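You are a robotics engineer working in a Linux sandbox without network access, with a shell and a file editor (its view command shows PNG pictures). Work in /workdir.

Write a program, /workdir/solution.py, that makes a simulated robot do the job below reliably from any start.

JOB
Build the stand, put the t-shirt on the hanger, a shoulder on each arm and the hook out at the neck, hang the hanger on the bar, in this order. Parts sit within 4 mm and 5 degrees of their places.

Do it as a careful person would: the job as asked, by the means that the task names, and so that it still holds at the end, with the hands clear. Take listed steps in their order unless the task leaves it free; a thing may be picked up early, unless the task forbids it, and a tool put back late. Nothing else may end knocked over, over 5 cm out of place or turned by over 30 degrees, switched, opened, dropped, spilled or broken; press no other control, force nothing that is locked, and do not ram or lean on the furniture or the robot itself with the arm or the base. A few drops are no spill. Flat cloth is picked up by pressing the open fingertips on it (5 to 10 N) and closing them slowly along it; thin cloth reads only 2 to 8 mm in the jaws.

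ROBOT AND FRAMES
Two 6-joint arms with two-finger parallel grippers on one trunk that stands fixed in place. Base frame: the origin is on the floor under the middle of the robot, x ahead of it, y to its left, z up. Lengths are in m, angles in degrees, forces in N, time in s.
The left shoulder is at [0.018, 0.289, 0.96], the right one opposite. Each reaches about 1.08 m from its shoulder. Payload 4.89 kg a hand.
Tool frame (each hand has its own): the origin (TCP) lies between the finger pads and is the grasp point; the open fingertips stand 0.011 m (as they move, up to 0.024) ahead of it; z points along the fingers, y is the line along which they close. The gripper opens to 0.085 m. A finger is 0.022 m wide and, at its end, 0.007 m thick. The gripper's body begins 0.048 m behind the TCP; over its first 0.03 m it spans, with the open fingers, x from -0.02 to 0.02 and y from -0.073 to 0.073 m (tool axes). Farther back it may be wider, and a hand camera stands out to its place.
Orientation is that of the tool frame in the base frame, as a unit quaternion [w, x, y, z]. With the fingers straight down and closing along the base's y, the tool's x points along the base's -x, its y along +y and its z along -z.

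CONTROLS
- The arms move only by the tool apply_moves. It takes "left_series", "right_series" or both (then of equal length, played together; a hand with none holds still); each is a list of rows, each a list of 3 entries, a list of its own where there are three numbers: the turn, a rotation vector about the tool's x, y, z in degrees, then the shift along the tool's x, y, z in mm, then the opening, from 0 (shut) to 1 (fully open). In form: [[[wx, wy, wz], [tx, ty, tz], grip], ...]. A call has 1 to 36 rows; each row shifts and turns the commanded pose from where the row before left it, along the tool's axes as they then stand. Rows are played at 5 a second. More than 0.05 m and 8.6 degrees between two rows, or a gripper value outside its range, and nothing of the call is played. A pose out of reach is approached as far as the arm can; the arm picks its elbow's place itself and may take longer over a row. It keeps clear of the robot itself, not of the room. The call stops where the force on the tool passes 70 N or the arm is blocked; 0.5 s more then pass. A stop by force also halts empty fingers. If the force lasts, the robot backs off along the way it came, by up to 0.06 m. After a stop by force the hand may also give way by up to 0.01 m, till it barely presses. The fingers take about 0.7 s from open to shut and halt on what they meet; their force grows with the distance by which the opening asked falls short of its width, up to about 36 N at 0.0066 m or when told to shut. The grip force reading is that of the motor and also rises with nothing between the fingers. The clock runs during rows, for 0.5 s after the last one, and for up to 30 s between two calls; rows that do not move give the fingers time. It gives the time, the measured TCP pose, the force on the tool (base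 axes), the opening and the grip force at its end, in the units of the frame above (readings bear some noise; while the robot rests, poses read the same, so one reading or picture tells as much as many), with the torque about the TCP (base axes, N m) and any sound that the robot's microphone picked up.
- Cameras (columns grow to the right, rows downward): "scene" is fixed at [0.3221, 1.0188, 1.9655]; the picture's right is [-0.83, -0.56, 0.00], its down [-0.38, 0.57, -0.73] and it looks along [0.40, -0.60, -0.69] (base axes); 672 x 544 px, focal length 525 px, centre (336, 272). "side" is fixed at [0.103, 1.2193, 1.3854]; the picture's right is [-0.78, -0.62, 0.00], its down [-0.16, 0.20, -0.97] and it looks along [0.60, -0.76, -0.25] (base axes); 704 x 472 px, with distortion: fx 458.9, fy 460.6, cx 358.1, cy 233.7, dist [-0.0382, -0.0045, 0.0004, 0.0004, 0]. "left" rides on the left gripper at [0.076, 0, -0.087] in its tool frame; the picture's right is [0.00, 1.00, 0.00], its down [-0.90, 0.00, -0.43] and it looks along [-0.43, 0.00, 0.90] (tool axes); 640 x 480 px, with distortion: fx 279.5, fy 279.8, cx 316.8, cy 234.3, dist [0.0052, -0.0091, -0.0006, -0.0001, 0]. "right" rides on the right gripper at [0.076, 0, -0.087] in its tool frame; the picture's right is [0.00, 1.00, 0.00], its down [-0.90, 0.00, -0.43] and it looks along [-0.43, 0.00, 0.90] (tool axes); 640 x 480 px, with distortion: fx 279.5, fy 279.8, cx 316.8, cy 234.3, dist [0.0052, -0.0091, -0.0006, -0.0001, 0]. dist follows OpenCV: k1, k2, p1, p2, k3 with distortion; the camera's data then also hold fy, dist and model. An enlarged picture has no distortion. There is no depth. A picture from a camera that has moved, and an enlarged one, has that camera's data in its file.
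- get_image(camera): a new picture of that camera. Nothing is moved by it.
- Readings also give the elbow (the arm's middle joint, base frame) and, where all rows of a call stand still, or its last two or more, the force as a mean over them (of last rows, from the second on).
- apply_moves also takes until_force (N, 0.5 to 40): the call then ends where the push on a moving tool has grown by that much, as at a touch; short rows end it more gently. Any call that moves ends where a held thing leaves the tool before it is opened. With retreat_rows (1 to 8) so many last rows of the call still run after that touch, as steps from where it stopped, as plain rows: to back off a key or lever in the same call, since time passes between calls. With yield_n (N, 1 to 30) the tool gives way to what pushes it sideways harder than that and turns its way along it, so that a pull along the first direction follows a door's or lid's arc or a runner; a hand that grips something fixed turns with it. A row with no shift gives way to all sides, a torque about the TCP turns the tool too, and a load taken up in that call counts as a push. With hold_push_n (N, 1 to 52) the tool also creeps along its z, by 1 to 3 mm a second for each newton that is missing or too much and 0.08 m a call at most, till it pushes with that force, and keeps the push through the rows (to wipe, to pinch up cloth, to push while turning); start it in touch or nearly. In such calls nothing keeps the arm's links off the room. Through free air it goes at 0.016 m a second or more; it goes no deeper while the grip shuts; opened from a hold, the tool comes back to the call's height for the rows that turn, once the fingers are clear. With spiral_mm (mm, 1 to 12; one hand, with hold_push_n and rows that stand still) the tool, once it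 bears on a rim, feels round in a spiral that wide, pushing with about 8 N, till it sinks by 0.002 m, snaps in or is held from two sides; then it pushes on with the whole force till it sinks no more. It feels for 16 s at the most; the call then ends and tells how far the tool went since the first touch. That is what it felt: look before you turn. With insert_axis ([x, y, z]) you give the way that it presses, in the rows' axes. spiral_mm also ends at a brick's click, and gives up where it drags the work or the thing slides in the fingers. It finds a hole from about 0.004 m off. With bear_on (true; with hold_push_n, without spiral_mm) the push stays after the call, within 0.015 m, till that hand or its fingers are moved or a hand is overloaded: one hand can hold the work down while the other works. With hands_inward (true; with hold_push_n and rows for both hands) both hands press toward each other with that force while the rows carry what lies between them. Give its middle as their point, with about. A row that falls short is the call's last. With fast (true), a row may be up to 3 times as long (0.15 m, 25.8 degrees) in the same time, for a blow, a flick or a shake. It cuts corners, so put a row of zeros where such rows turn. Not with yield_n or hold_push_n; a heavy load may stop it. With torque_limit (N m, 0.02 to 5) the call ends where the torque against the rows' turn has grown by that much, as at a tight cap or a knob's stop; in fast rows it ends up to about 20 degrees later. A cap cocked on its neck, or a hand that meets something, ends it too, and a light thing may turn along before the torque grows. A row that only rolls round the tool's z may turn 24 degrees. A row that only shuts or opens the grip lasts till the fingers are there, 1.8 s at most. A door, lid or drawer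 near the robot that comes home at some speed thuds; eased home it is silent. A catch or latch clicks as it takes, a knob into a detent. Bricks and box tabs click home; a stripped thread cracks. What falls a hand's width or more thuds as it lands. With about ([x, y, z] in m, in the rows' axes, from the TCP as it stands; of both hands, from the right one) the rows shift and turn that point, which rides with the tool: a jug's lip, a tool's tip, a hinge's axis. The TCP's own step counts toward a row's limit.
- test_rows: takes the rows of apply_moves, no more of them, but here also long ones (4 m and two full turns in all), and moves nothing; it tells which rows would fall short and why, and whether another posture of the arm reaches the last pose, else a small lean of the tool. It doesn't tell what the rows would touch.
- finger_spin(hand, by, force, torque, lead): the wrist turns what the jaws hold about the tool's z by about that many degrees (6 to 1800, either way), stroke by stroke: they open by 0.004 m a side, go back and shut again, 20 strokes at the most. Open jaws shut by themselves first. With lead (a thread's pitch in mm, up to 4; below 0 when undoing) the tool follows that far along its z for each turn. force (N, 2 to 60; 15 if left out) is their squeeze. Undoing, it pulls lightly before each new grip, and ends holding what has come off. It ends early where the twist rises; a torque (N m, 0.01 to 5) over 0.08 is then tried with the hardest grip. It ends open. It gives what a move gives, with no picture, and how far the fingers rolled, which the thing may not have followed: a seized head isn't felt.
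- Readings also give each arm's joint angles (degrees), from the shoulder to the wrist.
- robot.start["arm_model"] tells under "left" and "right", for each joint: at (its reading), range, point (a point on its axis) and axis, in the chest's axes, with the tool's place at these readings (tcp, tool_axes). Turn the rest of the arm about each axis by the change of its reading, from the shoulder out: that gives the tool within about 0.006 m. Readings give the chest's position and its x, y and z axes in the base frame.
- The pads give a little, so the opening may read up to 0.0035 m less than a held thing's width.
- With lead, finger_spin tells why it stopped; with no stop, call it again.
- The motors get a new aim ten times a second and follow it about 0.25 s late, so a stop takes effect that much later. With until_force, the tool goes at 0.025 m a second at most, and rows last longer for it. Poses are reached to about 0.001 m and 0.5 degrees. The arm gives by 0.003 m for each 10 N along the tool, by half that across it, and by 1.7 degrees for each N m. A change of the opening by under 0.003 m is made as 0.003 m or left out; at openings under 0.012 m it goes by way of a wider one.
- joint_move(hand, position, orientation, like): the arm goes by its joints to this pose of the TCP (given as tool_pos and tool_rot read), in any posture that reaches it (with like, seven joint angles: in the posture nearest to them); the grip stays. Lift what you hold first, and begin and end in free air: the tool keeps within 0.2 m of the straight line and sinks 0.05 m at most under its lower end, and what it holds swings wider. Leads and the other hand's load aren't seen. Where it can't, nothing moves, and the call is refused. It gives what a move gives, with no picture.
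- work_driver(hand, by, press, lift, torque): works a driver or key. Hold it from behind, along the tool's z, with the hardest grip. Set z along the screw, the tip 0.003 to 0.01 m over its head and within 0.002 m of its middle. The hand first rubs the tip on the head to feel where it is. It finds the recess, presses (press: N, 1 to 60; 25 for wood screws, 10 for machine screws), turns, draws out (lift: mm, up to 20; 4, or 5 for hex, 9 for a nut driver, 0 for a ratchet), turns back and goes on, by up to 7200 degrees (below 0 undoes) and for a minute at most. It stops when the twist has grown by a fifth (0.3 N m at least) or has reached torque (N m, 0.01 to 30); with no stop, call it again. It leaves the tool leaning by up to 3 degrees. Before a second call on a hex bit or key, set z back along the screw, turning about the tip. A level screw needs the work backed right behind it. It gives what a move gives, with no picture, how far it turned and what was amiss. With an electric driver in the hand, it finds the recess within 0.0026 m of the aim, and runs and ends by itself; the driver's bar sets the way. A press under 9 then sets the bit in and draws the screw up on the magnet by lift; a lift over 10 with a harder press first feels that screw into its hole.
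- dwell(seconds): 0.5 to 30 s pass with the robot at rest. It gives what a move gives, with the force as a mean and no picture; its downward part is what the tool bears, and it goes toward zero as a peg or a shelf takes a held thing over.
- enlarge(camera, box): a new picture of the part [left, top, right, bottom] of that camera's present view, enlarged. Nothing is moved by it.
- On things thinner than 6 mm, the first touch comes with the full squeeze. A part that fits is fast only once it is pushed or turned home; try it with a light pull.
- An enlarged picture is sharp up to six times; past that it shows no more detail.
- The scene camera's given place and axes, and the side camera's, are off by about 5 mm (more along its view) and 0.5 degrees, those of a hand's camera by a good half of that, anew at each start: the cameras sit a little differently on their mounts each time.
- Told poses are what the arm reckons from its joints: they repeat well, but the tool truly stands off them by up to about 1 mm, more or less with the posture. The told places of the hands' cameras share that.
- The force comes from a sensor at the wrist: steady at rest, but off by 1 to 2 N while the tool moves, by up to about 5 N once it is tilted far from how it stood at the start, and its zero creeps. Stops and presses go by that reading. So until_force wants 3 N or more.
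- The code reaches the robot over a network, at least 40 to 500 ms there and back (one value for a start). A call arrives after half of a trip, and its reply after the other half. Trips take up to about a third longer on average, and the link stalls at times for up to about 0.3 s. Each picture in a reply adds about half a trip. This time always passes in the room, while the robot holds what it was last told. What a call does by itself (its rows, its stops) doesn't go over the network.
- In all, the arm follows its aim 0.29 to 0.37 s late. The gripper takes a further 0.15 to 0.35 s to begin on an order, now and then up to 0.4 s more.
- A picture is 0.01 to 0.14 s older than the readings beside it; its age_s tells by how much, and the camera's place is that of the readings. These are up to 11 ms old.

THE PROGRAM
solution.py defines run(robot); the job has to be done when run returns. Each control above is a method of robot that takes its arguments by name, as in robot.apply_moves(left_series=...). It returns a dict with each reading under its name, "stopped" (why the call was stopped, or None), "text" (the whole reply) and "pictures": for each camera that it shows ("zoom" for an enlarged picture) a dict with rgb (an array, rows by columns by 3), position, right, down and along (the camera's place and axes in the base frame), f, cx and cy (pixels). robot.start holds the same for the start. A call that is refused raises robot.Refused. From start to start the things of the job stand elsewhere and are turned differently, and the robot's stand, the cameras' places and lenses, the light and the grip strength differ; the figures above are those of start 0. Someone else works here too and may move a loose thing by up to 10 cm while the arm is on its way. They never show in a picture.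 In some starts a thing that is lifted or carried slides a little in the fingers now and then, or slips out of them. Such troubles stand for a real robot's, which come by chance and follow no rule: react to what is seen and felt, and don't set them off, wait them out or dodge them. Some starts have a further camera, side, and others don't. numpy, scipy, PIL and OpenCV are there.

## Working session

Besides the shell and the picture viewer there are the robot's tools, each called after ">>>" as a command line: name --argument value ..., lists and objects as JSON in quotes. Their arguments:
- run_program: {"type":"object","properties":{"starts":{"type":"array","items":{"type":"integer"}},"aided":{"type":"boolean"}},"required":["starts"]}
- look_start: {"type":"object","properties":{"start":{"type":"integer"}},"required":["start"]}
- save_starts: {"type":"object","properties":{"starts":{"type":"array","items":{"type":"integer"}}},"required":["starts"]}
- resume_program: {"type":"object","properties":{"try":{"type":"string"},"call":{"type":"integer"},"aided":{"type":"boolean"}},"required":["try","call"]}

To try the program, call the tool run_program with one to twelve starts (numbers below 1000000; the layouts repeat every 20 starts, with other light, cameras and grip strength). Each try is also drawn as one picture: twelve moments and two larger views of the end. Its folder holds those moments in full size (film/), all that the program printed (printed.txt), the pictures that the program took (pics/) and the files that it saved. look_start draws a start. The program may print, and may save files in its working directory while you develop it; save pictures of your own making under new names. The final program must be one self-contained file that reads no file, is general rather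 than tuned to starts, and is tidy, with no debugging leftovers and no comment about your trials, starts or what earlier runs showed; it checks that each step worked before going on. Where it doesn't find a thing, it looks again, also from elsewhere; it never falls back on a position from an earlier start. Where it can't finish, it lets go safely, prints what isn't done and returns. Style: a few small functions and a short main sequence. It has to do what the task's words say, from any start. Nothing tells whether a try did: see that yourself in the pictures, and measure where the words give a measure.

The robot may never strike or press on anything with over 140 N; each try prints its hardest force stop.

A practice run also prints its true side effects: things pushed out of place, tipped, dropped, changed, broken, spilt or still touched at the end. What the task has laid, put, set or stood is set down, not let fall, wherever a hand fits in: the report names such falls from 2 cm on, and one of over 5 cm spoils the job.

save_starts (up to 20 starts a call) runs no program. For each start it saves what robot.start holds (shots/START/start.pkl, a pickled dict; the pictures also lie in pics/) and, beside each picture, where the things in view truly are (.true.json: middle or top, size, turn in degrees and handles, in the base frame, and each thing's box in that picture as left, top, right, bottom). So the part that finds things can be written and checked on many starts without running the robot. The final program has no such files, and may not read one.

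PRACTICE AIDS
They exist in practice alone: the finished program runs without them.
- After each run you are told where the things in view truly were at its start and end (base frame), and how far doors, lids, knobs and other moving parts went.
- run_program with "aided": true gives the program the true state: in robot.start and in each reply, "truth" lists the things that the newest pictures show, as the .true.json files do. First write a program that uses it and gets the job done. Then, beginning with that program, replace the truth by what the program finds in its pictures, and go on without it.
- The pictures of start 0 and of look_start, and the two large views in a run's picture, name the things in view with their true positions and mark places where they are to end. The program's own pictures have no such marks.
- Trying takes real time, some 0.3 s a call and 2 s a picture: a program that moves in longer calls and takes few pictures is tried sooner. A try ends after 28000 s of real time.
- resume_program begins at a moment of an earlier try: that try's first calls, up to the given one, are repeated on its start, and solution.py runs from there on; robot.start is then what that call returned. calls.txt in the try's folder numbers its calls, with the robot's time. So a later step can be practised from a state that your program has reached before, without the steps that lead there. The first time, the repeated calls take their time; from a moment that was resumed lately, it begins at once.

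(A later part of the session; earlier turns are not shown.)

```bash
cd /workdir && cat src/j_shirt.py src/k_hanger.py
```

```text
# ---------------------------------------------------------------- spreading the shirt

SLEEVE_UP = tool([0.6, 0.24, 1.4], -20, 15, 28)
NECK_LEVEL = SLEEVE_UP[:3, 3] + [0.002, 0.008, -0.317]  # under the held sleeve, as high as the neck hangs
FINGERTIP, COLLAR_HEIGHT = 0.024, 0.05
# Headings and offsets of the jaws: beside the edge of an open neck, or right into a narrow one.
PINCHES = [(122, [0, 0, 0]), (148, [0.005, -0.008, 0.008]), (135, [0, -0.004, 0.012]), (115, [-0.005, 0.002, 0.002])]


def has_cloth(rig, hand):
    return 0.0005 < rig.gap(hand) < 0.012


def bench(rig):
    """Where the collar is laid down: x runs toward the hem, y toward the sleeve that the left hand holds."""
    B = rail(rig)
    return frame([B[0, 3] - 0.3, 0.02, TABLE], turn(Z, -8) @ B[:3, :3])


def sleeve_in(pics, near):
    """The corner of the cloth that lies nearest to the left hand."""
    view = TopView(pics, [*near[:2], 0.733], (0.3, 0.3), 0.002)
    cloth = ndimage.binary_opening(ndimage.binary_closing(view.share['purple'] > 0.9, iterations=2), iterations=3)
    labels, count = ndimage.label(cloth)
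    sizes = np.bincount(labels.ravel())[1:] * view.pixel ** 2
    if not count or sizes.max() < 0.012:
        raise Failed('the shirt is not in sight')
    heap = view.point(np.argwhere(labels == 1 + sizes.argmax())[:, ::-1])
    reach = heap @ heading(135)
    return heap[reach > reach.max() - 0.008].mean(0) + [-0.002, 0.008, 0]


def hoist_sleeve(rig, attempt):
    """Pinches the tip of the sleeve and draws it up till the shirt hangs free."""
    if rig.sleeve is None:
        survey(rig, attempt)
    near, rig.sleeve, rig.fixed['shirt'] = rig.sleeve, None, NOTHING
    spots = near - 0.07 * Y, near + 0.07 * Y
    rig.sleeve = sleeve_in([look_at(rig, 'left', spot, 0.9, from_above('left', spot, 0.36)) for spot in spots], near + [0.08, -0.07, 0])
    T = tool([*rig.sleeve[:2], TABLE + FINGERTIP], 135)
    travel(rig, 'right', neck_view(75), 1)
    travel(rig, 'left', shifted(T, 0.1 * Z), 0.6)
    rig.go('left', [shifted(T, 0.02 * Z), T], step=0.03)
    rig.jaws('left', 0, 1)
    if has_cloth(rig, 'left'):
        rig.go('left', [shifted(T, 0.256 * Z), tool(SLEEVE_UP[:3, 3] + 0.12 * Y, 45, 8), SLEEVE_UP], step=0.048, swing=8.5, rest=8)
    if not has_cloth(rig, 'left'):
        let_go(rig, 'left', 0.1 * Z)
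        raise Failed('the left hand has no hold of the sleeve')


def put_sleeve_down(rig):
    """Lets the hanging shirt down on the table and draws the sleeve out to the left, where it can be taken anew."""
    x = bench(rig)[0, 3]
    way = [tool([x + 0.08, 0.3, 1.3], 20, 8), tool([x + 0.1, 0.36, 0.95], 90), tool([x + 0.04, 0.62, TABLE + 0.035], 135)]
    rig.go('left', way, step=0.048, swing=8.5)
    rig.sleeve = way[-1][:3, 3]
    let_go(rig, 'left', 0.1 * Z)


def neck_view(yaw):
    return sighting(NECK_LEVEL - 0.055 * Y, 0.24, yaw, 90, 0, 25)


def cloth_on(pic, grid):
    """Which points of a grid a picture shows as cloth, and how bright."""
    pixels = project(pic, grid)
    r, g, b = np.moveaxis(cv2.GaussianBlur(sample(pic['rgb'].astype(np.float32), pixels), (0, 0), 1), -1, 0)
    return (r > 1.35 * g) & (b > 0.88 * g - 3) & (sample(pic['clear'], pixels) > 0.99), r


def lip_in(pic, spots):
    """For each of the spots at the neck's level, how clearly a picture shows the right edge of a dark, slanting slit there."""
    middle = NECK_LEVEL - 0.055 * Y
    ahead, toward = middle - pic['position'], spots - pic['position']
    across = unit(np.cross(ahead, Z))
    down, right = np.mgrid[-12:13, -130:130][..., None] / 1000
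    darkness = []
    for slant in np.arange(-0.2, 0.9, 0.15):
        cloth, red = cloth_on(pic, middle + (right + slant * down) * across - down * Z)
        darkness.append((cloth * np.log(np.clip(np.median(np.r_[red[cloth], 1]) / (red + 1), 1, 4))).mean(0))
    edges = ndimage.correlate1d(darkness, [0.15, 0.2, 0.3, 0.35, 0, -0.45, -0.35, -0.2, 0]).max(0)
    return np.interp((toward @ across) * (ahead @ ahead) / (toward @ ahead), right[0, :, 0], edges)


def find_neck(rig):
    """The middle of the collar's back edge; None if it is hidden."""
    spots = NECK_LEVEL + np.array([radius * heading(yaw) for radius in np.arange(0.03, 0.09, 0.001) for yaw in range(-170, -10)])
    scores = []
    for yaw in (75, 50, 25):
        rig.go('right', neck_view(yaw), step=0.048, swing=8.5, grips={'right': 1})
        scores.append(lip_in(rig.picture('right'), spots))
    best = np.sum(scores, 0).argmax()
    return spots[best] if np.median(scores, 0)[best] > 0.6 else None


def face_neck(rig):
    """Turns the hanging shirt till its neck faces the right hand; returns where the neck is."""
    for search in (60, -120, 60):
        neck = find_neck(rig)
        off = search if neck is None else -82 - yaw_of(neck - NECK_LEVEL)
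        if abs(off) <= 35:
            return neck
        roll = yaw_of(rig.pose('left')[:3, 0] @ SLEEVE_UP[:3, :3]) - off
        rig.go('left', SLEEVE_UP @ frame(0 * Z, turn(Z, np.clip(roll, -110, 70))), swing=8.5, rest=10)
    raise Failed('the neck is not in sight')


def pinch_collar(rig, neck, yaw, offset):
    """Puts one finger into the neck, slides it down toward the shoulder seam and shuts the jaws on the collar's back.

    Tells whether they hold a single layer."""
    T = tool(neck, yaw_of(neck - NECK_LEVEL) + yaw, 90, -22) @ frame(offset)
    way = [0, 0, -0.006], [0, -0.012, -0.004], [0.004, -0.013, 0.01], [0.035, -0.014, 0.01]
    rig.go('right', [T @ frame(-0.085 * Z), T @ frame(-0.05 * Z)], step=0.048, grips={'right': 0.27})
    rig.go('right', [T @ frame(p) for p in way], step=0.015)
    if rig.jaws('right', 0, 1) <= 0.0022 and has_cloth(rig, 'right'):
        return True
    let_go(rig, 'right', -0.12 * T[:3, 2])
    return False


def collar_up(rig):
    return bench(rig) @ tool([0, 0, COLLAR_HEIGHT + FINGERTIP], 90, 45)


def lay_down(rig):
    """Lays the shirt on its front, with the neck toward the robot, and lets go of the sleeve."""
    span = np.linalg.norm((rig.pose('left') - rig.pose('right'))[:3, 3]) - 0.012
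    wide, W = np.sqrt(span ** 2 - 0.1 ** 2) - 0.01, bench(rig)
    way = [(0.155, 0.52, 0), (0.19, 0.36, 0), (0.185, 0.245, 0), (0.09, 0.11 + COLLAR_HEIGHT, 0.4), (0, COLLAR_HEIGHT, 1)]
    left = [W @ tool([x + 0.08 * f, wide, FINGERTIP + max(z - 0.1 * (1 - f), 0.03)], -25, 30, 30 - 60 * f) for x, z, f in way]
    right = [W @ tool([x, 0, FINGERTIP + z], 70 + 20 * f, 45 - 15 * f) for x, z, f in way]
    rig.move(step=0.048, swing=8.5, rest=3, left=[shifted(blend(rig.pose('left'), left[0], 0.4), [0, 0.04, 0.03]), left[0]],
             right=[blend(rig.pose('right'), right[0], 0.5), right[0]])
    if not has_cloth(rig, 'right') or rig.move(step=0.03, left=left[1:] + left[-1:], right=right[1:] + [collar_up(rig)]):
        raise Failed('the shirt slipped')
    rig.sleeve = left[-1][:3, 3]
    rig.jaws('left', 0.6, 1)
    rig.go('left', shifted(left[-1], [-0.03, 0.04, 0.1]), step=0.048)


def open_neck(rig, attempt):
    """Gets the shirt to lie on its front, with the back of its collar held up by the right hand."""
    retry(rig, hoist_sleeve, 3)
    try:
        if not any(pinch_collar(rig, face_neck(rig), *pinch) for pinch in PINCHES):
            raise Failed('the right hand missed the collar')
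        lay_down(rig)
    except Failed:
        let_go(rig, 'right', [-0.03, -0.12, 0.1])
        put_sleeve_down(rig)
        raise


# ---------------------------------------------------------------- putting the shirt on the hanger

HOOK_BACK = np.array([-0.022, 0, 0.042])
FIRST_ARM = [rod(a, b, 0.0025) for line in (np.linspace([-0.168, 0, -0.1215], [-0.03, 0, -0.1215], 3),
                                            np.linspace([-0.17, 0, -0.087], [-0.048, 0, -0.037], 3)) for a, b in zip(line, line[1:])]
STRETCH_GIVE = 0.0006  # how far the two hands together give for each N between them
BARE_WIRE = 0.052  # how much of each arm shows in the neck of a shirt that sits evenly


def stem_grip(lean=0):
    """The pads are a little wider than the stem is long, so they sit on it askew."""
    along = turn(X, -lean) @ -Y
    return frame(0 * Z, turn(Y, -5)) @ aim(0.001 * Z - 0.006 * along, along, Z)


def stem_grips(rig, part):
    """(ease, pose, grip); the jaws may come down a little turned, and then turn the hanger to that pose."""
    room = Room(rig, 'left', gap=0.03, without=[part])
    for lean, twist in product(range(0, 41, 2), (5, 2, 8, -1, 11, -4, 14)):
        P, G = part.pose @ frame(0 * Z, turn(Y, twist)), stem_grip(lean)
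        q = joints_for('left', shifted(P @ G, 0.09 * Z))
        yield min(3.5 * room.ease(P @ G, shifted(P @ G, 0.09 * Z)), 0 if q is None else (q[2] - 12) / 12), P, G


def fetch_hanger(rig, attempt):
    """Takes the hanger by its stem in the left hand; returns where it lay and the grip."""
    if all(part.kind != 'hanger' for part in rig.loose):
        raise Failed('the hanger is not in sight')
    known = next(part for part in rig.loose if part.kind == 'hanger')
    spot = placed(known.pose, [0.03 * attempt, 0, -0.04])
    pic = look_at(rig, 'left', spot, 0.6, from_above('left', spot, 0.36))
    guesses = hangers(TopView([pic], spot, (0.3, 0.36), 0.003)) + [known]
    score, P = max((edge_fit(pic, guess.pose, SOLIDS['hanger'], [0.02 * X, 0.02 * Y], [6 * Z]) for guess in guesses), key=lambda fit: fit[0])
    rig.loose[rig.loose.index(known)] = part = Part('hanger', P)
    ease, *plan = easiest(stem_grips(rig, part))
    if score < 0.3 or not ease:
        raise Failed('the hanger is not to be had where it was seen')
    pick(rig, 'left', part, *plan)
    return plan


def put_hanger_back(rig, P, G):
    travel(rig, 'left', shifted(P @ G, 0.09 * Z))
    rig.go('left', P @ G, step=0.005, options=dict(until_force=12))
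    let_go(rig, 'left', 0.08 * Z)
    rig.loose.append(Part('hanger', P))


def square_grip(rig):
    """Leans the hook and the first arm's tip on the table, which turns the hanger till it stands square to the fingers."""
    rig.held['left'] = Part('hanger', np.linalg.inv(stem_grip()))
    T = holding(rig, 'left', frame([bench(rig)[0, 3], 0.6, TABLE + 0.026], turn(Z, 135) @ turn(X, 90) @ turn(X + Z, 25)))
    travel(rig, 'left', shifted(T, 0.08 * Z))
    rig.go('left', [T, T, shifted(T, 0.04 * Z)], step=0.01)


def measure_hanger(rig):
    """Finds, from the side, how far the hanger is tipped in the left hand."""
    H = held_pose(rig, 'left')
    x, y, z = H[:3, :3].T
    score, H = edge_fit(rig.picture('right'), H, FIRST_ARM, [0.002 * y], [12 * x, 16 * z])
    if score > 0.5:
        rig.held['left'] = Part('hanger', np.linalg.inv(rig.pose('left')) @ H)


def holding(rig, hand, H):
    return H @ np.linalg.inv(rig.held[hand].pose)


def tension(rig):
    """How hard the collar pulls at the hanger."""
    return np.linalg.norm(rig.force('left')[:2])


def lead(rig, stances, **how):
    """Moves the hanger and the right hand through pairs of poses, and goes on after a stop if its force has passed.

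    Returns how many of the pairs were reached."""
    corners = np.array([(held_pose(rig, 'left'), rig.pose('right'))] + stances)[..., :3, 3].reshape(-1, 6)
    reached, pinched = 0, has_cloth(rig, 'right')
    for _ in range(3):
        hanger, right = zip(*stances[reached:])
        if not rig.move(left=[holding(rig, 'left', H) for H in hanger], right=list(right), **how):
            return len(stances)
        if not holds(rig, 'left'):
            raise Failed('the hanger slipped')
        away = np.linalg.norm(corners - np.r_[held_pose(rig, 'left')[:3, 3], rig.pose('right')[:3, 3]], axis=1)
        reached = np.argmin(away[:-1] + away[1:] - np.linalg.norm(np.diff(corners, axis=0), axis=1))
        if tension(rig) > 25 or pinched != has_cloth(rig, 'right'):
            break
    return reached


def level_hanger(rig, x, y, z, yaw):
    """The hanger lying level with its first tip at a point of the bench, pointing along `yaw`."""
    return bench(rig) @ frame([x, y, z], turn(Z, yaw + 180) @ turn(X, 90)) @ frame([0.184, 0, 0.104])


def raised_hanger(rig):
    return level_hanger(rig, 0.1, 0.27, 0.075, 76)


def stance(H, x, z, above, yaw, lean=52):
    """The hanger's pose, and the right hand's over its point (x, z), at `yaw` to the way in which the first arm points."""
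    return H, tool(placed(H, [x, above, z]), yaw_of(-H[:3, 0]) + yaw, lean)


def thread_way(rig, y=0.047, z=0.044):
    """The first arm enters the neck at (y, z) and goes on into the sleeve; the collar is drawn taut along the second."""
    T, H = collar_up(rig), raised_hanger(rig)
    return [(level_hanger(rig, -0.05, 0.12, 0.05, 60), T),
            (level_hanger(rig, -0.05, y - 0.012, z, 33), T),
            (level_hanger(rig, 0.015, y, z, 36), T),
            (level_hanger(rig, 0.036, 0.066, z + 0.002, 43), shifted(T, (z - 0.038) * Z)),
            (level_hanger(rig, 0.055, 0.09, 0.046, 50), shifted(T, [0.012, 0, 0.012])),
            stance(level_hanger(rig, 0.07, 0.16, 0.042, 65), -0.03, -0.13, 0.04, 28),
            stance(level_hanger(rig, 0.068, 0.26, 0.042, 78), 0.06, -0.125, 0.036, 18),
            stance(H, 0.11, -0.118, 0.033, 15), stance(H, 0.16, -0.118, 0.033, 8), stance(H, 0.162, -0.16, 0.027, -15)]


def stretch(rig, attempt):
    """Carries the taut collar round the end of the second arm, on a circle about the stem so that no finger touches the wire."""
    H, radius = raised_hanger(rig), 0.265 - 0.003 * attempt - STRETCH_GIVE * tension(rig)
    first = yaw_of((np.linalg.inv(H) @ rig.pose('right'))[::2, 3])
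    way = [stance(H, *(radius - 0.003 * max(angle + 21, 0)) * heading(angle)[:2], 0.014 + 0.004 * attempt, -87.6 - angle)
           for angle in np.linspace(min(first, -22), -11, 10)]
    return has_cloth(rig, 'right') and lead(rig, way + [stance(H, 0.17, -0.03, 0.02, -75)], step=0.018, swing=7) >= len(way) - 1


def thread(rig):
    """Gets both of the hanger's arms in through the neck; if they don't go in, draws it out again and says no."""
    travel(rig, 'left', holding(rig, 'left', thread_way(rig)[0][0]))
    for way in (thread_way(rig), thread_way(rig, 0.051, 0.052), thread_way(rig, 0.043, 0.034)):
        measure_hanger(rig)
        reached = lead(rig, way, step=0.02)
        if reached == len(way) and tension(rig) > 7 and any(stretch(rig, attempt) for attempt in range(4)):
            return True
        lead(rig, way[reached::-1], step=0.03)
        if not has_cloth(rig, 'right'):
            break
    return False


def lift_shirt(rig):
    """Lifts the hanger with the collar held beside its stem, and dips the first arm so that the sleeve slides out along it."""
    H = raised_hanger(rig)
    beside = np.linalg.inv(H) @ stance(H, 0.06, -0.025, 0.028, -10, 63)[1]
    lifts = (H[:3, 3] + [-0.03, -0.07, 0.16], 75, 33), ([0.49, 0, 1.1], 85, 60), ([0.48, 0.02, 1.26], 88, 60), ([0.48, 0.03, 1.26], 88, 8)
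    poses = [H] + [frame(p, turn(Z, yaw + 180) @ turn(X, 90) @ turn(Z, dip)) for p, yaw, dip in lifts]
    stances = [stance(H, 0.14, -0.03, 0.03, -70)] + [(P, P @ beside) for P in poses]
    for way, step in ((stances[:2], 0.02), (stances[2:-1], 0.045), (stances[-1:], 0.045)):
        if rest := way[lead(rig, way, step=step):]:
            rig.jaws('right', 0.2, 1)
            if lead(rig, rest, step=step) < len(rest):
                raise Failed('the shirt is caught')
    rig.jaws('right', 0.2, 1)
    rig.go('right', rig.pose('right') @ frame(-0.08 * Z), step=0.03)


def pass_hanger(rig):
    """Passes the dressed hanger to the right hand, which takes the hook's back between its flat pads."""
    way = [held_pose(rig, 'left'), frame([0.52, 0.04, 1.3], turn(Z, -40) @ turn(X, 58)), frame([bench(rig)[0, 3], 0, 1.3], turn(Z, 20) @ turn(X, 50))]
    along = turn(Y, 20) @ X
    T = way[-1] @ aim(HOOK_BACK - 0.011 * along, along, -Z)
    rig.move(step=0.048, swing=8.5, left=[holding(rig, 'left', H) for H in way],
             right=[tool([0.46, -0.22, 1.36], 70, 60), tool([0.48, -0.25, 1.33], 35, 65), shifted(T @ frame(-0.07 * Z), [0, -0.03, 0.02])])
    retry(rig, lambda rig, attempt: take_over(rig, 'right', T @ frame((0, 0.012, -0.012)[attempt] * Y)), 3)
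    let_go(rig, 'left', -0.1 * rig.pose('left')[:3, 2])


def measure_hook(rig):
    """Finds how the hanger has slid and turned in the right hand."""
    P = held_pose(rig, 'right') @ frame(HOOK_BACK)
    x, y, z = P[:3, :3].T
    hook = [(a - HOOK_BACK, b - HOOK_BACK, r) for a, b, r in SOLIDS['hanger'][-9:]]
    score, P = edge_fit(zoom_on(rig, 'left', placed(P, 0.02 * X), 0.14), P, hook, [0.005 * x, 0.006 * z], [15 * y])
    if score > 0.3:
        rig.held['right'] = Part('hanger', np.linalg.inv(rig.pose('right')) @ P @ frame(-HOOK_BACK))


def neck_offset(pic, H):
    """How far toward the second arm the neck sits, judged by the bare stretch of the first."""
    down, along = np.mgrid[-10:10, -88:89] / 500
    wire = np.interp(abs(along), *np.transpose(HANGER_ARM[:4])) - 0.04 * abs(along)
    covered = ndimage.binary_opening(cloth_on(pic, placed(H, np.stack([along, 0 * along, wire - down], -1)))[0], np.ones((7, 3)))[11]
    if not (covered[:10].any() and covered[-10:].any()):
        raise Failed('the shirt does not sit on both arms of the hanger')
    return BARE_WIRE + along[0, covered & (along[0] <= 0)].max()


def sleeve_edge(pic, H):
    """How far out the cloth reaches just under the first arm."""
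    z, x = np.mgrid[-82:-68, -120:-40] / 500
    return x[0, np.argmax(np.r_[cloth_on(pic, placed(H, np.stack([x, 0 * x, z], -1)))[0].mean(0)[:-1], 1] > 0.6)]


def centre_shirt(rig):
    """Holds the hanger upright and draws the near sleeve out till the neck sits evenly round the hook."""
    H = frame([bench(rig)[0, 3], -0.17, 1.45], turn(Z, -5))
    view = sighting(H[:3, 3] - 0.06 * Z, 0.33, -65, 86, 0, 25)
    rig.move(right=holding(rig, 'right', H), left=view, step=0.048, swing=8.5, rest=2, grips={'left': 1})
    for pulls in range(5):
        measure_hook(rig)
        H, pic = held_pose(rig, 'right'), rig.picture('left')
        off = neck_offset(pic, H)
        if off < 0.018 or pulls == 4:
            break
        T = H @ tool([sleeve_edge(pic, H) + 0.02, 0, -0.152], -38, 88)
        rig.go('left', [shifted(T @ frame(-0.13 * Z), 0.06 * Y), T @ frame(-0.09 * Z), T], step=0.04)
        rig.jaws('left', 0, 1)
        way = [H @ tool([-0.21 - out, 0, z], -38, 88) for out, z in ((0, -0.15), (off, -0.12))]
        rig.go('left', way, step=0.005, options=dict(until_force=7))
        rig.jaws('left', 1, 1)
        rig.go('left', [shifted(rig.pose('left') @ frame(-0.06 * Z), 0.06 * Y), view], step=0.048)


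def dress_hanger(rig):
    for attempt in range(3):
        if all(part.kind != 'hanger' for part in rig.loose):
            survey(rig, 2 - attempt)
            continue
        retry(rig, open_neck, 3)
        rest = retry(rig, fetch_hanger, 4)
        square_grip(rig)
        if thread(rig):
            break
        put_hanger_back(rig, *rest)
        let_go(rig, 'right', [0, -0.08, 0.1])
    else:
        raise Failed('the hanger does not go into the shirt')
    lift_shirt(rig)
    pass_hanger(rig)
    centre_shirt(rig)


# ---------------------------------------------------------------- hanging it up

def hanging_way(P):
    """The hanger's poses as its hook goes over a point of the bar."""
    return [P @ frame(0 * Z, turn(Y, -tilt)) @ frame(-np.array([x, 0, z])) for x, z, tilt in
            ((0.3, 0, 0), (0.06, 0.02, 10), (0.018, 0.025, 10), (0.006, 0.04, 10), (0.002, 0.054, 6), (-0.001, 0.0625, 0))]


def hang_up(rig):
    B = retry(rig, lambda rig, attempt: measure_rail(rig), 2)
    park(rig, 'left')
    room = Room(rig, 'right', load=NOTHING, without=['bar'])
    spots = (B @ frame(-off * Y, turn(Z, yaw)) for off in np.arange(0, 0.11, 0.02) for yaw in (5, 15, 25))
    way = hanging_way(choose(spots, lambda P: room.ease(*(holding(rig, 'right', H) for H in hanging_way(P))), 'the bar is out of reach'))
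    for poses, step in ((way[:2], 0.025), (way[2:], 0.008)):
        if rig.go('right', [holding(rig, 'right', H) for H in poses], step=step, swing=3, rest=2) or not holds(rig, 'right'):
            raise Failed('the hanger did not get to the bar')
    let_go(rig, 'right', -0.12 * rig.pose('right')[:3, 2])
    shirt = lattice((4, 0, 4), (0.05, 0, 0.05))[:, 0] - 0.32 * Z
    rig.fixed['shirt'] = np.insert(placed(way[-1], shirt).reshape(-1, 3), 3, 0.05, axis=1)
    park(rig, 'right')
    if cloth_on(rig.picture('scene'), placed(way[-1], shirt))[0].mean() < 0.15:
        raise Failed('the shirt is not seen under the bar')
    straighten(rig)


# ---------------------------------------------------------------- the job

def empty_hands(rig):
    """Lowers whatever the hands hold to the table and lets go of it."""
    for hand in HANDS[::-1]:
        if holds(rig, hand) and rig.held[hand].kind == 'hanger':
            T = bench(rig) @ tool([0.08, 0.15 * SIDE[hand], 0.35], 0, 15)
            travel(rig, hand, T)
            rig.go(hand, shifted(T, -0.32 * Z), step=0.005, options=dict(until_force=5))
        elif holds(rig, hand):
            set_down(rig, hand)
        let_go(rig, hand, -0.06 * rig.pose(hand)[:3, 2])
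        park(rig, hand)


def run(robot):
    rig = Rig(robot)
    to_do = {'build the stand': build_stand, 'put the shirt on the hanger': dress_hanger, 'hang the hanger on the bar': hang_up}
    try:
        for name, step in list(to_do.items()):
            step(rig)
            del to_do[name]
        print('the job is done')
    except Failed as trouble:
        print(f'{trouble}; not done: {", ".join(to_do)}')
        with suppress(Failed):
            empty_hands(rig)
```

```bash
cd /workdir && cat dev/lib.py dev/ed.py && cat exp/dev.py exp/as3.py exp/full1.py
```

```text
import glob
for f in sorted(glob.glob('/workdir/src/[a-y]_*.py')): exec(compile(open(f).read(),f,'exec'))
import json, pickle, os, sys, time
np.set_printoptions(precision=4,suppress=True,linewidth=180)
def loadpic(path):
    p=json.load(open(path[:-4]+'.json')); p={k:(np.array(v) if isinstance(v,list) else v) for k,v in p.items()}
    p['rgb']=cv2.imread(path)[...,::-1].copy(); return p
def wr(name,im,gamma=1):
    im=np.asarray(im)
    if im.dtype==bool: im=im*255
    if gamma!=1: im=255*(im/255.)**gamma
    im=np.clip(im,0,255).astype(np.uint8)
    cv2.imwrite(name,im[...,::-1] if im.ndim==3 else im)
def ortho(pic,centre,size,z,px=0.0005,yaw=0):
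    """top view: image up = +x (rotated by yaw), image left = +y"""
    nx,ny=int(size[0]/px),int(size[1]/px)
    i,j=np.mgrid[:nx,:ny]
    P=np.array([centre[0],centre[1],z])+((nx/2-i)*px)[...,None]*heading(yaw)+((ny/2-j)*px)[...,None]*heading(yaw+90)
    uv=project(pic,P).astype(np.float32)
    return cv2.remap(pic['rgb'],uv[...,0],uv[...,1],cv2.INTER_CUBIC)
def loadrun(path,hand=None):
    p=json.load(open(path[:-4]+'.json')); tr=p.pop('truth'); p={k:(np.array(v) if isinstance(v,list) else v) for k,v in p.items()}
    p['rgb']=cv2.imread(path)[...,::-1].copy(); p['truth']=tr
    k=int(np.argmin([np.linalg.norm(placed(T,LENS)-p['position']) for T in p['tools']])); p['tool']=p['tools'][k]; p['hand']=HANDS[k]
    p['clear']=clear_of(p,carried(p['tool'],np.vstack([HAND_BALLS[[2,5,6,7]],finger_balls(p.get('gaps',[0.085]*2)[k])]))); return p
def tr(p,name): return [t for t in p['truth'] if t['name']==name]
NAMES={'joiner':'tube joiner','hook':'side hook','head':'post head','knob':'end knob','tube':'steel tube','bar':'top bar'}
def alltruth(pics):
    return list({(t['name'],tuple(t['centre'])):t for p in pics for t in p['truth']}.values())
def overlay(p,T,solids,col=(0,255,0),im=None):
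    im=(255*(p['rgb']/255.)**0.7).astype(np.uint8).copy() if im is None else im
    for u in project(p,outline(p['position'],T,solids)[0]): cv2.circle(im,tuple(np.round(u).astype(int)),1,col,-1)
    return im
def sheet(ims,cols,w,name='/tmp/m1.png'):
    ims=[cv2.resize(i,(w,w*3//4),interpolation=cv2.INTER_AREA) for i in ims]; ims+=[ims[0]*0]*(-len(ims)%cols)
    wr(name,np.vstack([np.hstack(ims[k:k+cols]) for k in range(0,len(ims),cols)]))
def loadraw(path,gap=0.085):
    """a picture from a run's pics/ folder"""
    p=loadpic(path); y=p['right']; z=unit(0.903*p['along']-0.43*p['down']); R=np.column_stack([np.cross(y,z),y,z]); p['tool']=frame(p['position']-R@LENS,R)
    p['clear']=clear_of(p,carried(p['tool'],np.vstack([HAND_BALLS[[2,5,6,7]],finger_balls(gap)]))); return p
def loadfit(run,k):
    d=pickle.load(open(f'/workdir/runs/{run}/fit{k:03d}.pkl','rb')); p=d['pics'][0]; p['rgb']=cv2.imdecode(p['png'],1); p['truth']=d['truth']; return d,p
def sub(f,a,b,n=1):
    f='/workdir/'+f; s=open(f).read(); assert s.count(a)>=1,(f,a); open(f,'w').write(s.replace(a,b) if n==0 else s.replace(a,b,n))
def cut(f,start,end,new):
    f='/workdir/'+f; s=open(f).read(); i=s.index(start); j=s.index(end,i) if end else len(s); open(f,'w').write(s[:i]+new+s[j:])
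A,B,C,D,E_,F,G,H,S,J=['src/'+n+'.py' for n in 'a_core b_kin c_cam d_plan e_parts f_see g_find h_hold i_stand j_shirt'.split()]


import time, json
np.set_printoptions(precision=4, suppress=True, linewidth=200)
def truth(rig,name): return [t for t in rig.now.get('truth',[]) if t['name']==name]
def note(rig,m):
    with open('log.txt','a') as f: f.write(f"[{time.strftime('%H:%M:%S')} t={rig.now['clock']}] {m}\n")
def keep(rig,name,pic):
    cv2.imwrite(name+'.png',np.ascontiguousarray(pic['rgb'][...,::-1]))
    d={k:(np.asarray(v).tolist() if not isinstance(v,str) else v) for k,v in pic.items() if k not in ('rgb','clear')}
    d['tools']=[rig.pose(h).tolist() for h in HANDS]; d['truth']=rig.now.get('truth'); d['gaps']=[rig.gap(h) for h in HANDS]; d['held']=rig.held['left'] and rig.held['left'].pose.tolist()
    json.dump(d,open(name+'.json','w'))
def layout(rig):
    b=[t for t in rig.robot.start['truth'] if t['name']=='rail base'][0]['centre']
    L=[(.857,.092),(.846,-.191),(.882,-.073),(.856,.036),(.903,.053),(.908,-.017),(.947,-.068),(.906,-.087),(.899,-.039),(.915,-.058),(.913,-.038),(.901,-.022),(.888,.003),(.927,-.067),(.897,.083),(.926,-.033),(.915,.01),(.91,-.022),(.916,-.052),(.939,-.061)]
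    return int(np.argmin(np.linalg.norm(np.array(L)-b[:2],axis=1)))
EDGE=[.464,.468,.568,.528,.52,.524,.568,.552,.528,.572,.508,.528,.536,.56,.524,.524,.512,.524,.512,.57]
def looking(target, distance, yaw, lean, roll=0, up=0):
    """tool pose whose camera has the target `up` degrees above its axis"""
    T=tool([0,0,0],yaw,lean,roll); a=np.radians(25.5+up)
    T[:3,3]=np.array(target)-T[:3,:3]@(LENS+distance*np.array([-np.sin(a),0,np.cos(a)]))
    return T
NAMES={'joiner':'tube joiner','hook':'side hook','head':'post head','knob':'end knob','tube':'steel tube','bar':'top bar','hanger':'hanger'}
MID={'joiner':[0,0,.038],'hook':[.025,0,.0115],'head':[0,0,.036],'knob':[0,0,.016],'tube':[0,0,.1675],'bar':[0,0,.008],'hanger':[0,0,-.024]}
import pickle
COUNT=[0]; RIG=[]; FITS=[]
def mm(v,d=0): return ','.join(f'{x:.{d}f}' for x in np.ravel(v)*1000)
def nearest(rig,kind,T):
    c=placed(T,MID[kind]); ts=truth(rig,NAMES[kind])
    if not ts: return 'unseen'
    t=min(ts,key=lambda t:np.linalg.norm(c-t['centre'])); return f"[{mm(c-t['centre'])}] y{t['yaw']:.0f} t{t['tilt']}"
_ef=edge_fit
def edge_fit(pic,T,solids,shifts,turns=(),trust=0.01):
    pics=[pic]; s,R=_ef(pic,T,solids,shifts,turns,trust); rig=RIG[0]; COUNT[0]+=1
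    if 'DRY' not in globals(): pickle.dump(dict(pics=[{**{k:v for k,v in p.items() if k not in('rgb','clear')},'png':cv2.imencode('.jpg',p['rgb'],[1,96])[1]} for p in pics],T=T,solids=solids,shifts=shifts,turns=turns,R=R,score=s,truth=rig.now.get('truth'),
            tools=[rig.pose(h) for h in HANDS],held={h:p and (p.kind,p.pose) for h,p in rig.held.items()}),open(f'fit{COUNT[0]:03d}.pkl','wb'))
    FITS.append((f'#{COUNT[0]}:' if not FITS else '')+f'{s*100:.0f}')
    if solids[0] is SOLIDS['hook'][0] and len(turns): note(rig,f"  hook yaw {yaw_of(R[:3,0]):.1f} want {yaw_of(T[:3,0]):.1f} {nearest(rig,'hook',R)}")
    return s,R
_note=note
def note(rig,m): _note(rig,m+' '+' '.join(FITS)); FITS.clear()
_cp=compare
def compare(rig,hand,post,joint,end,views=2):
    m,e=_cp(rig,hand,post,joint,end,views); note(rig,f'  mouth [{mm(m-on_post(rig,post,joint.mouth),1)}] end [{mm((e-end)[:3,3],1)}] {angle_between(e,end):.1f}deg'); return m,e
_in=inspect
def inspect(rig,hand,part):
    r=_in(rig,hand,part)
    if not any(np.linalg.norm(p.middle-part.middle)<0.025 for p in r):
        note(rig,f'  not at its place: {part.kind} {nearest(rig,part.kind,part.pose)} found {len(r)}'); keep(rig,f"miss{rig.now['clock']:.0f}",zoom_on(rig,hand,part.middle,0.9 if part.kind in LONG else 0.18))
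    return r
_pk=pick
def pick(rig,hand,part,P,G):
    m=f'pick {hand} {part.kind} {part.score:.2f} err {nearest(rig,part.kind,part.pose)}'
    try: _pk(rig,hand,part,P,G)
    finally: note(rig,m+f' gap {rig.gap(hand)}')
_fi=feel_in
def feel_in(place,depth=0.01,force=4):
    rig=RIG[0]; hs=[]; t0=rig.torque('left')
    def pl(o,**how):
        h=place(o,**how)
        if 'options' in how: hs.append(h)
        return h
    try: return _fi(pl,depth,force)
    finally: note(rig,f"  pecks {mm(hs,1)}"+(f" dT {rig.torque('left')-t0}" if depth==0.007 else ''))
_lg=let_go
def let_go(rig,hand,away=None):
    if rig.held[hand] and (away is None or rig.held[hand].kind=='knob'): FITS.append(f"home z {held_pose(rig,hand)[2,3]:.4f} F {rig.force(hand)}")
    _lg(rig,hand,away)
_mo=mount
def mount(rig,hand,joint):
    _mo(rig,hand,joint)
    if 'truth' in rig.now: rig.picture('scene')
    note(rig,f'== {hand} {joint.kind} '+nearest(rig,joint.kind,frame(on_post(rig,hand,joint.seat),turn(Z,90*SIDE[hand]))))
_ca=calibrate
def calibrate(rig,hand): _ca(rig,hand); note(rig,f"cal {mm(rig.mounts[hand],1)}")
_tr=travel
def travel(rig,hand,goal,opening=None,rest=0):
    try: _tr(rig,hand,goal,opening,rest)
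    except Failed:
        note(rig,f"travel {hand} to {goal[:3,3]} {joints_for(hand,goal)} at {rig.joints(hand)}: {rig.now.get('text','')[:300]!r}"); raise
def print(*a): note(RIG[0],'!! '+' '.join(map(str,a)))
_Rig=Rig
class Rig(_Rig):
    def __init__(s,robot): _Rig.__init__(s,robot); RIG[:]=[s]
    def call(s,name,**a):
        r=_Rig.call(s,name,**a)
        if r.get('stopped') and 'until_force' not in a or 'heard' in r.get('text',''): note(s,f"   stop {str(r.get('stopped'))[:110]} {[l for l in r['text'].splitlines() if 'heard' in l]}")
        return r
T0=time.time(); CAP=115*60
class Late(Exception): pass
def shirt(rig): return (truth(rig,'t-shirt') or [None])[0]
def tell(rig,m):
    s=shirt(rig); h=truth(rig,'hanger'); extra=''; T=rig.pose('right'); hand='left' if rig.held['left'] else 'right'
    if rig.held[hand]:
        H=held_pose(rig,hand); R=H[:3,:3]
        extra=f" tcp [{mm((T[:3,3]-H[:3,3])@R)}] FL {rig.force('left')@R}"
        if h: extra+=f" hanger [{mm((h[0]['centre']-placed(H,MID['hanger']))@R)}] tilt {h[0]['tilt']} dyaw {wrap(h[0]['yaw']-yaw_of(-R[:,0])):.0f}"
        if s: extra+=f" neckH [{mm((s['neck']-H[:3,3])@R)}] sl {[mm((c-H[:3,3])@R) for c in np.array(s['own_corners'][2:])]}"
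    note(rig,f"{m} gaps {rig.gap('left')} {rig.gap('right')} neckR [{s and mm((s['neck']-T[:3,3])@T[:3,:3])}]{extra}")
def snap(rig,name,*cams):
    if 'DRY' in globals(): return print(f'<{name} {rig.now["clock"]:.0f}>',end=' ')
    for c in cams:
        far='side' if 'side' in rig.robot.start['pictures'] else 'scene'
        keep(rig,f"{rig.now['clock']:04.0f}_{name}_{c}",zoom_on(rig,far,rig.pose('right')[:3,3]+[0.03,0.05,-0.15],0.8) if c=='far' else rig.picture(c))
    tell(rig,name)
def after(name,*cams):
    f=globals()[name]
    def g(rig,*a,**k):
        if time.time()-T0>CAP: raise Late
        r=f(rig,*a,**k)
        if isinstance(r,(bool,np.bool_)): FITS.append(f'-> {r}')
        snap(rig,name,*cams); return r
    globals()[name]=g
for name,*cams in (('build_stand','scene'),('hoist_sleeve',),('pinch_collar','right'),('lay_down','right'),('fetch_hanger',),('square_grip',),('stretch','right'),('thread','far'),
                   ('lift_shirt','far'),('pass_hanger',),('centre_shirt','far'),('put_sleeve_down','far'),('put_hanger_back','far'),('adjust',),('hang_up','scene')): after(name,*cams)
_bs=build_stand
def state(rig): note(rig,'state '+' '.join(f"{t['name'].split()[-1]}[{mm(t['centre'])}]y{t.get('yaw',0):.0f}t{t.get('tilt')}" for t in rig.now.get('truth',[]) if t['centre'][2]>1.1 or t['name']=='rail base'))
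def build_stand(rig): _bs(rig); state(rig)
_le=lead
def lead(rig,stances,**how):
    r=_le(rig,stances,**how); note(rig,f"  lead {r}/{len(stances)} tension {tension(rig):.1f} gap {rig.gap('right')}"); return r
_si=sleeve_in
def sleeve_in(pics,near):
    rig=RIG[0]; s=shirt(rig)
    for k,q in enumerate(pics): keep(rig,f"{rig.now['clock']:04.0f}_heap{k}",q)
    tip=_si(pics,near); note(rig,f"sleeve {tip} err [{s and mm(tip-s['corners'][0])}]"); return tip
_li=lip_in; SEEN=[]
def lip_in(pic,spots):
    rig=RIG[0]; keep(rig,f"{rig.now['clock']:04.0f}_neck",pic); s=_li(pic,spots); SEEN.append(s)
    if shirt(rig): N=np.array(shirt(rig)['neck'])-NECK_LEVEL; FITS.append(f'({yaw_of(N):.0f},{np.linalg.norm(N[:2])*1000:.0f},{N[2]*1000:.0f})')
    return s
_fn=find_neck
def find_neck(rig):
    SEEN.clear(); m=_fn(rig); err=''
    if m is not None:
        err=f"az {yaw_of(m-NECK_LEVEL):.0f}"
        if shirt(rig): N=np.array(shirt(rig)['neck']); err+=f" err [{mm((m-N)@turn(Z,yaw_of(N-NECK_LEVEL)+122))}]"
    note(rig,f"neck {err or 'none'} {np.array(SEEN)[:,np.sum(SEEN,0).argmax()].round(2)}"); return m
def changed(name,hand):
    f=globals()[name]
    def g(rig):
        a=rig.held[hand].pose; f(rig); D=np.linalg.inv(a)@rig.held[hand].pose
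        tell(rig,f"{name} [{mm(D[:3,3],1)}] {np.degrees(Rotation.from_matrix(D[:3,:3]).as_rotvec()).round(1)}")
    globals()[name]=g
changed('measure_hook','right'); changed('measure_hanger','left')
_no=neck_offset
def neck_offset(pic,H):
    rig=RIG[0]; keep(rig,f"{rig.now['clock']:04.0f}_z",dict(pic,H=H)); s=shirt(rig)
    r=_no(pic,H); note(rig,f"off {r:.3f} true {s and round((s['neck']-H[:3,3])@H[:3,0],3)} edge {sleeve_edge(pic,H):.3f}"); return r
_mr=measure_rail
def measure_rail(rig):
    B=_mr(rig); D=np.linalg.inv(rail(rig))@B; t=truth(rig,'top bar')
    note(rig,f"rail off {mm(D[0,3],1)} yaw {yaw_of(D[:3,0]):.1f} "+(f"true [{mm((t[0]['centre']-rail(rig)[:3,3])@rail(rig)[:3,:3],1)}] {wrap(t[0]['yaw']-yaw_of(rail(rig)[:3,1]),180):.1f}" if t else '')); return B
_run=run
def run(robot):
    np.set_printoptions(precision=2)
    try: _run(robot)
    except Late: note(RIG[0],'!! LATE')
    state(RIG[0])
```

```bash
cd /workdir && cat dev/fake.py dev/patch.py; cat /tmp/F.sed; ls runs | tail -30
```

```text
"""kinematic dry run of solution.py: python3 dev/fake.py START"""
import sys,pickle,json,glob,numpy as np,os,time
src=open('/workdir/solution.py').read(); G={}; exec(compile(src,'solution.py','exec'),G)
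from scipy.spatial.transform import Rotation
os.makedirs('/tmp/fk',exist_ok=True); os.chdir('/tmp/fk')
if os.path.exists('log.txt'): os.remove('log.txt')
G['keep']=lambda *a: None
if os.path.exists('/workdir/dev/patch.py'): exec(open('/workdir/dev/patch.py').read(),G)
class Fake:
    class Refused(Exception): pass
    def __init__(s,n):
        s.n=n
        s.start=pickle.load(open(f'/workdir/shots/{n}/start.pkl','rb'))
        th={}
        for f in glob.glob(f'/workdir/shots/{n}/pics/*.true.json'):
            for x in json.load(open(f))['things']: th[(x['name'],tuple(x['centre']))]=x
        s.start['truth']=list(th.values()); s.now=dict(s.start); s.now['text']=''
        for t in s.start['truth']:
            if t['name']=='t-shirt': t['neck']=[0.627,0.178,1.085]
        s.T={h:G['Rig'](s).pose(h) for h in ('left','right')}; s.calls=0; s.width={'left':0.002,'right':0.002}
    def apply_moves(s,**a):
        s.calls+=1
        for h in s.T:
            for w,t,g in a.get(h+'_series',[]):
                assert np.linalg.norm(w)<8.6*(3 if a.get('fast') else 1)+1e-6 and np.linalg.norm(t)<50*(3 if a.get('fast') else 1)+1e-6
                s.T[h]=s.T[h]@G['frame'](np.array(t)/1000,Rotation.from_rotvec(np.radians(w)).as_matrix())
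                s.now[h+'_finger_gap']=max(s.width[h],g*0.085)
            if a.get(h+'_series') and a.get('insert_axis'): s.T[h]=s.T[h]@G['frame'](np.array(a['insert_axis'])*G.get('SINK',0.013))
            q=G['joints_for'](h,s.T[h])
            if G['slack'](q)<0: sys.stderr.write(f'{s.n} {h} t={s.now["clock"]} bad {q}\n')
            x,y,z,w=Rotation.from_matrix(s.T[h][:3,:3]).as_quat()
            s.now[h+'_tool_rot']=[w,x,y,z]; s.now[h+'_tool_pos']=list(s.T[h][:3,3])
            if q is not None: s.now[h+'_joint angles']=list(np.insert(q,2,0))
        s.now['clock']=round(s.now['clock']+0.7+0.2*max(len(a.get(h+'_series',[])) for h in s.T),1)
        return dict(s.now)
    def dwell(s,seconds): s.now['clock']+=seconds; return dict(s.now)
    def get_image(s,camera): return dict(s.now,pictures=s.start['pictures'])
    def enlarge(s,camera,box): return dict(s.now,pictures={'zoom':s.start['pictures'][camera]})
np.set_printoptions(precision=3,suppress=True,linewidth=200)
for n in sys.argv[1:]:
    import io,contextlib,traceback
    buf=io.StringIO(); r=Fake(int(n)); t0=time.time()
    try:
        with contextlib.redirect_stdout(buf): G['run'](r)
        print(n,'ok',r.now['clock'],'calls',r.calls,'cpu',round(time.time()-t0),buf.getvalue()[-int(os.environ.get("N",1400)):])
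    except Exception as e:
        print(n,buf.getvalue()[-int(os.environ.get("N",1400)):]); tb=traceback.extract_tb(e.__traceback__); print(" > ".join(f"{f.name}:{f.lineno}" for f in tb[1:]), repr(e)[:200])
NAMES={'joiner':'tube joiner','hook':'side hook','head':'post head','knob':'end knob','tube':'steel tube','bar':'top bar','eye':'top bar','hanger':'hanger'}
def true_parts(th):
    out=[]
    for kind,name in list(NAMES.items())[:6]:
        for t in th:
            if t['name']!=name: continue
            c=np.array(t['centre']); y=t['yaw']
            if kind=='tube': T=frame(c,turn(Z,wrap(y+90,180)))@frame(-0.1675*X,turn(Y,90))
            elif kind=='bar': T=frame(c-0.008*Z,turn(Z,y))
            elif kind=='hook': T=frame([*(c-0.025*heading(y))[:2],TABLE],turn(Z,y))@RESTS[kind][0]
            elif kind=='knob': T=frame([*(c+0.016*heading(y))[:2],TABLE],turn(Z,y+180))@RESTS[kind][0]
            else: T=frame([*c[:2],TABLE])
            out.append(Part(kind,T))
    return out
class _V:
    def __init__(s,*a): s.share={'cloth':np.zeros((9,9))}
    def figure(s,*a): return 0,0
    def peak(s,*a):
        b=[t for t in TH if t['name']=='rail base'][0]; return 1,frame([*b['centre'][:2],0.732],turn(Z,b['yaw']+180))
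    def point(s,p): c=[t for t in TH if t['name']=='t-shirt'][0]['centre']; return np.array([[c[0]+a,c[1]+b,0.732] for a in (-.05,0,.05) for b in (-.06,0,.06)])
TopView=_V
_survey=survey; _inspect=inspect
def survey(rig,attempt=0):
    global TH,small_parts,rods
    TH=rig.robot.start['truth']; parts=rig.loose or true_parts(TH)
    small_parts=lambda v:[p for p in rig.loose or parts if p.kind not in LONG]; rods=lambda v:[p for p in rig.loose or parts if p.kind in LONG]
    _survey(rig,attempt)
def edge_fit(pics,T,*a,**k): return 1,T
class _F: cost=0
def _ls(f,x,**a): r=_F(); r.x=x; return r
class optimize: least_squares=staticmethod(_ls)
def clear_of(*a): return None
_co=close_on
def close_on(rig,hand,kind,T):
    rig.robot.width[hand]=0.0075 if kind=='hook' and abs(rig.pose(hand)[2,2])<0.5 else WIDTH[kind]
    _co(rig,hand,kind,T)
    G=np.linalg.inv(rig.held[hand].pose); print(f'{kind[:2]}{hand[0].upper()}{G[2,3]*1000:.0f}/{np.degrees(np.arccos(np.clip(-G[2,2],-1,1))):.0f}'+('r' if G[2,0]>0.5 else ''),end=' ')
_sd=set_down
def set_down(rig,hand): print('RELAY',end=' '); _sd(rig,hand)
def press_on(*a): return True
DRY=1
def slide_home(rig,hand,place,way): place(way); let_go(rig,hand)
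_tv=views_of
def views_of(rig,hand,point,count):
    r=_tv(rig,hand,point,count); print('v'+'/'.join(f"{yaw_of(point-p['position']):.0f}^{np.degrees(np.arcsin(unit(p['position']-point)[2])):.0f}" for p in r),end=' '); return r
def zoom_on(rig,camera,point,size): return camera in HANDS and camera_at(rig,camera,rig.pose(camera))



def hangers(view):
    t=[t for t in TH if t['name']=='hanger'][0]
    return [Part('hanger',frame(np.r_[t['centre'][:2],HANGER_HEIGHT]+0.024*heading(t['yaw']+90),turn(Z,t['yaw']+180)@turn(X,90)))]
import builtins,os; print=builtins.print
MODE=os.environ.get('MODE','')
def note(rig,m):
    if '!!' in m or 'travel' in m: print(m)
def keep(*a): pass
_play=Rig.play
def _pl(s,paths,*a,**k):
    if 'bar' in s.fixed and s.robot.now.get('watch'):
      worst=(1,)
      for i in range(len(next(iter(paths.values())))):
        q={h:joints_for(h,paths[h][i]) if h in paths else s.joints(h) for h in HANDS}
        for h in HANDS:
            if slack(q[h])<0: print('SLACK',h,s.now['clock'],i,q[h]); return _play(s,paths,*a,**k)
        for h in paths:
            r=Room(s,h,load=NOTHING,beside=arm_balls(OTHER[h],q[OTHER[h]],s.gap(OTHER[h]),NOTHING),without=['shirt']+s.loose); c=r.clearances(q[h]).min(1)[[1,2,3,0]]+[0,0,0,0.022]
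            c[0]=min(c[0],distances(arm_balls(h,q[h],s.gap(h),load_of(s,h)),r.things).min())
            worst=min(worst,(round(c.min(),3),h,['things','arm','trunk','table'][int(c.argmin())],i))
      if worst[0]<0.012: print('CLOSE',float(worst[0]),*worst[1:],end='; ')
    return _play(s,paths,*a,**k)
Rig.play=_pl
def tension(rig): return 3 if 'nothread' in MODE and rig.now['clock']<200 else 15
_bs0=build_stand
def build_stand(rig):
    if 'full' in MODE: _bs0(rig)
    else:
        survey(rig); rig.loose=[p for p in rig.loose if p.kind=='hanger']
        for h in HANDS: raise_post(rig,h,1.462); rig.fixed[h,'hook']=Part('hook',frame(on_post(rig,h,1.108),turn(Z,yaw_of(rig.sockets[h]-rig.sockets[OTHER[h]])))).balls()
        rig.fixed['bar'] = chain(*(on_post(rig, h, BAR_HEIGHT) for h in HANDS), 0.02)
        rig.robot.now['watch']=1
        if 'adjust' in MODE:
            for h in HANDS: aim_hook(rig,h)
            straighten(rig)
    rig.robot.now['watch']=1; rig.robot.width=dict.fromkeys(HANDS,0.002)
_lg0=let_go
def let_go(rig,hand,away=None): _lg0(rig,hand,away); rig.robot.width[hand]=0.002
def edge_fit(pic,T,solids,*a,**k):
    if 'adjust' in MODE and RIG[0].random.random()<0.7:
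        if solids[0] is SOLIDS['hook'][0] and len(solids)==4: return 1,T@frame(0*Z,turn(Z,RIG[0].random.uniform(-20,20)))
        if len(solids)==6: return 1,T@frame(RIG[0].random.uniform(-0.025,0.025)*X,turn(Z,RIG[0].random.uniform(-3,3)))
    return 1,T
def sleeve_in(pics,near): return np.array([t for t in TH if t['name']=='t-shirt'][0]['corners'][0])
def lip_in(pic,spots):
    az=-90 if 'noneck' not in MODE else np.random.default_rng(int(RIG[0].now['clock'])//20).uniform(-170,-10)
    s=np.exp(-np.linalg.norm(spots-NECK_LEVEL-0.055*heading(az),axis=1)/0.01); SEEN.append(s); return s
_pc0=pinch_collar
def pinch_collar(rig,*a):
    rig.robot.width['right']=0 if 'nopinch' in MODE and rig.random.random()<0.8 else 0.002
    return _pc0(rig,*a)
def neck_offset(pic,H): return RIG[0].random.choice([0.07,0.07,0])
def sleeve_edge(pic,H): return RIG[0].random.choice([-0.12,-0.2])
def cloth_on(pic,grid): return np.ones(3),0
if 'giveup' in MODE:
    def _fail(rig): raise Failed('test')
    globals()[MODE.split('giveup:')[1]]=_fail
s/CLOSE -0.008 right things [0-9]*; //g; s/CLOSE 0.01[01]* left arm [12]; //g; s/ [0-9]*>/>/g; s/<hoist_sleeve>/H/g; s/<pinch_collar>/P/g; s/<lay_down>/L/g; s/<fetch_hanger>/F/g; s/<square_grip>/Q/g; s/<stretch>/S/g; s/<thread>/T/g; s/<lift_shirt>/U/g; s/<pass_hanger>/X/g; s/<centre_shirt>/C/g; s/ha[LR][-0-9\/r]* //g; s/<put_sleeve_down>/PSD/g; s/<put_hanger_back>/PHB/g
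028_start112
028_start113
028_start114
028_start116
028_start118
028_start127
029_start200
029_start201
029_start204
029_start206
029_start207
029_start209
029_start213
029_start214
029_start215
029_start217
029_start219
029_start228
030_start300
030_start301
030_start302
030_start303
030_start304
030_start305
030_start306
030_start307
030_start308
030_start309
030_start310
030_start311
```

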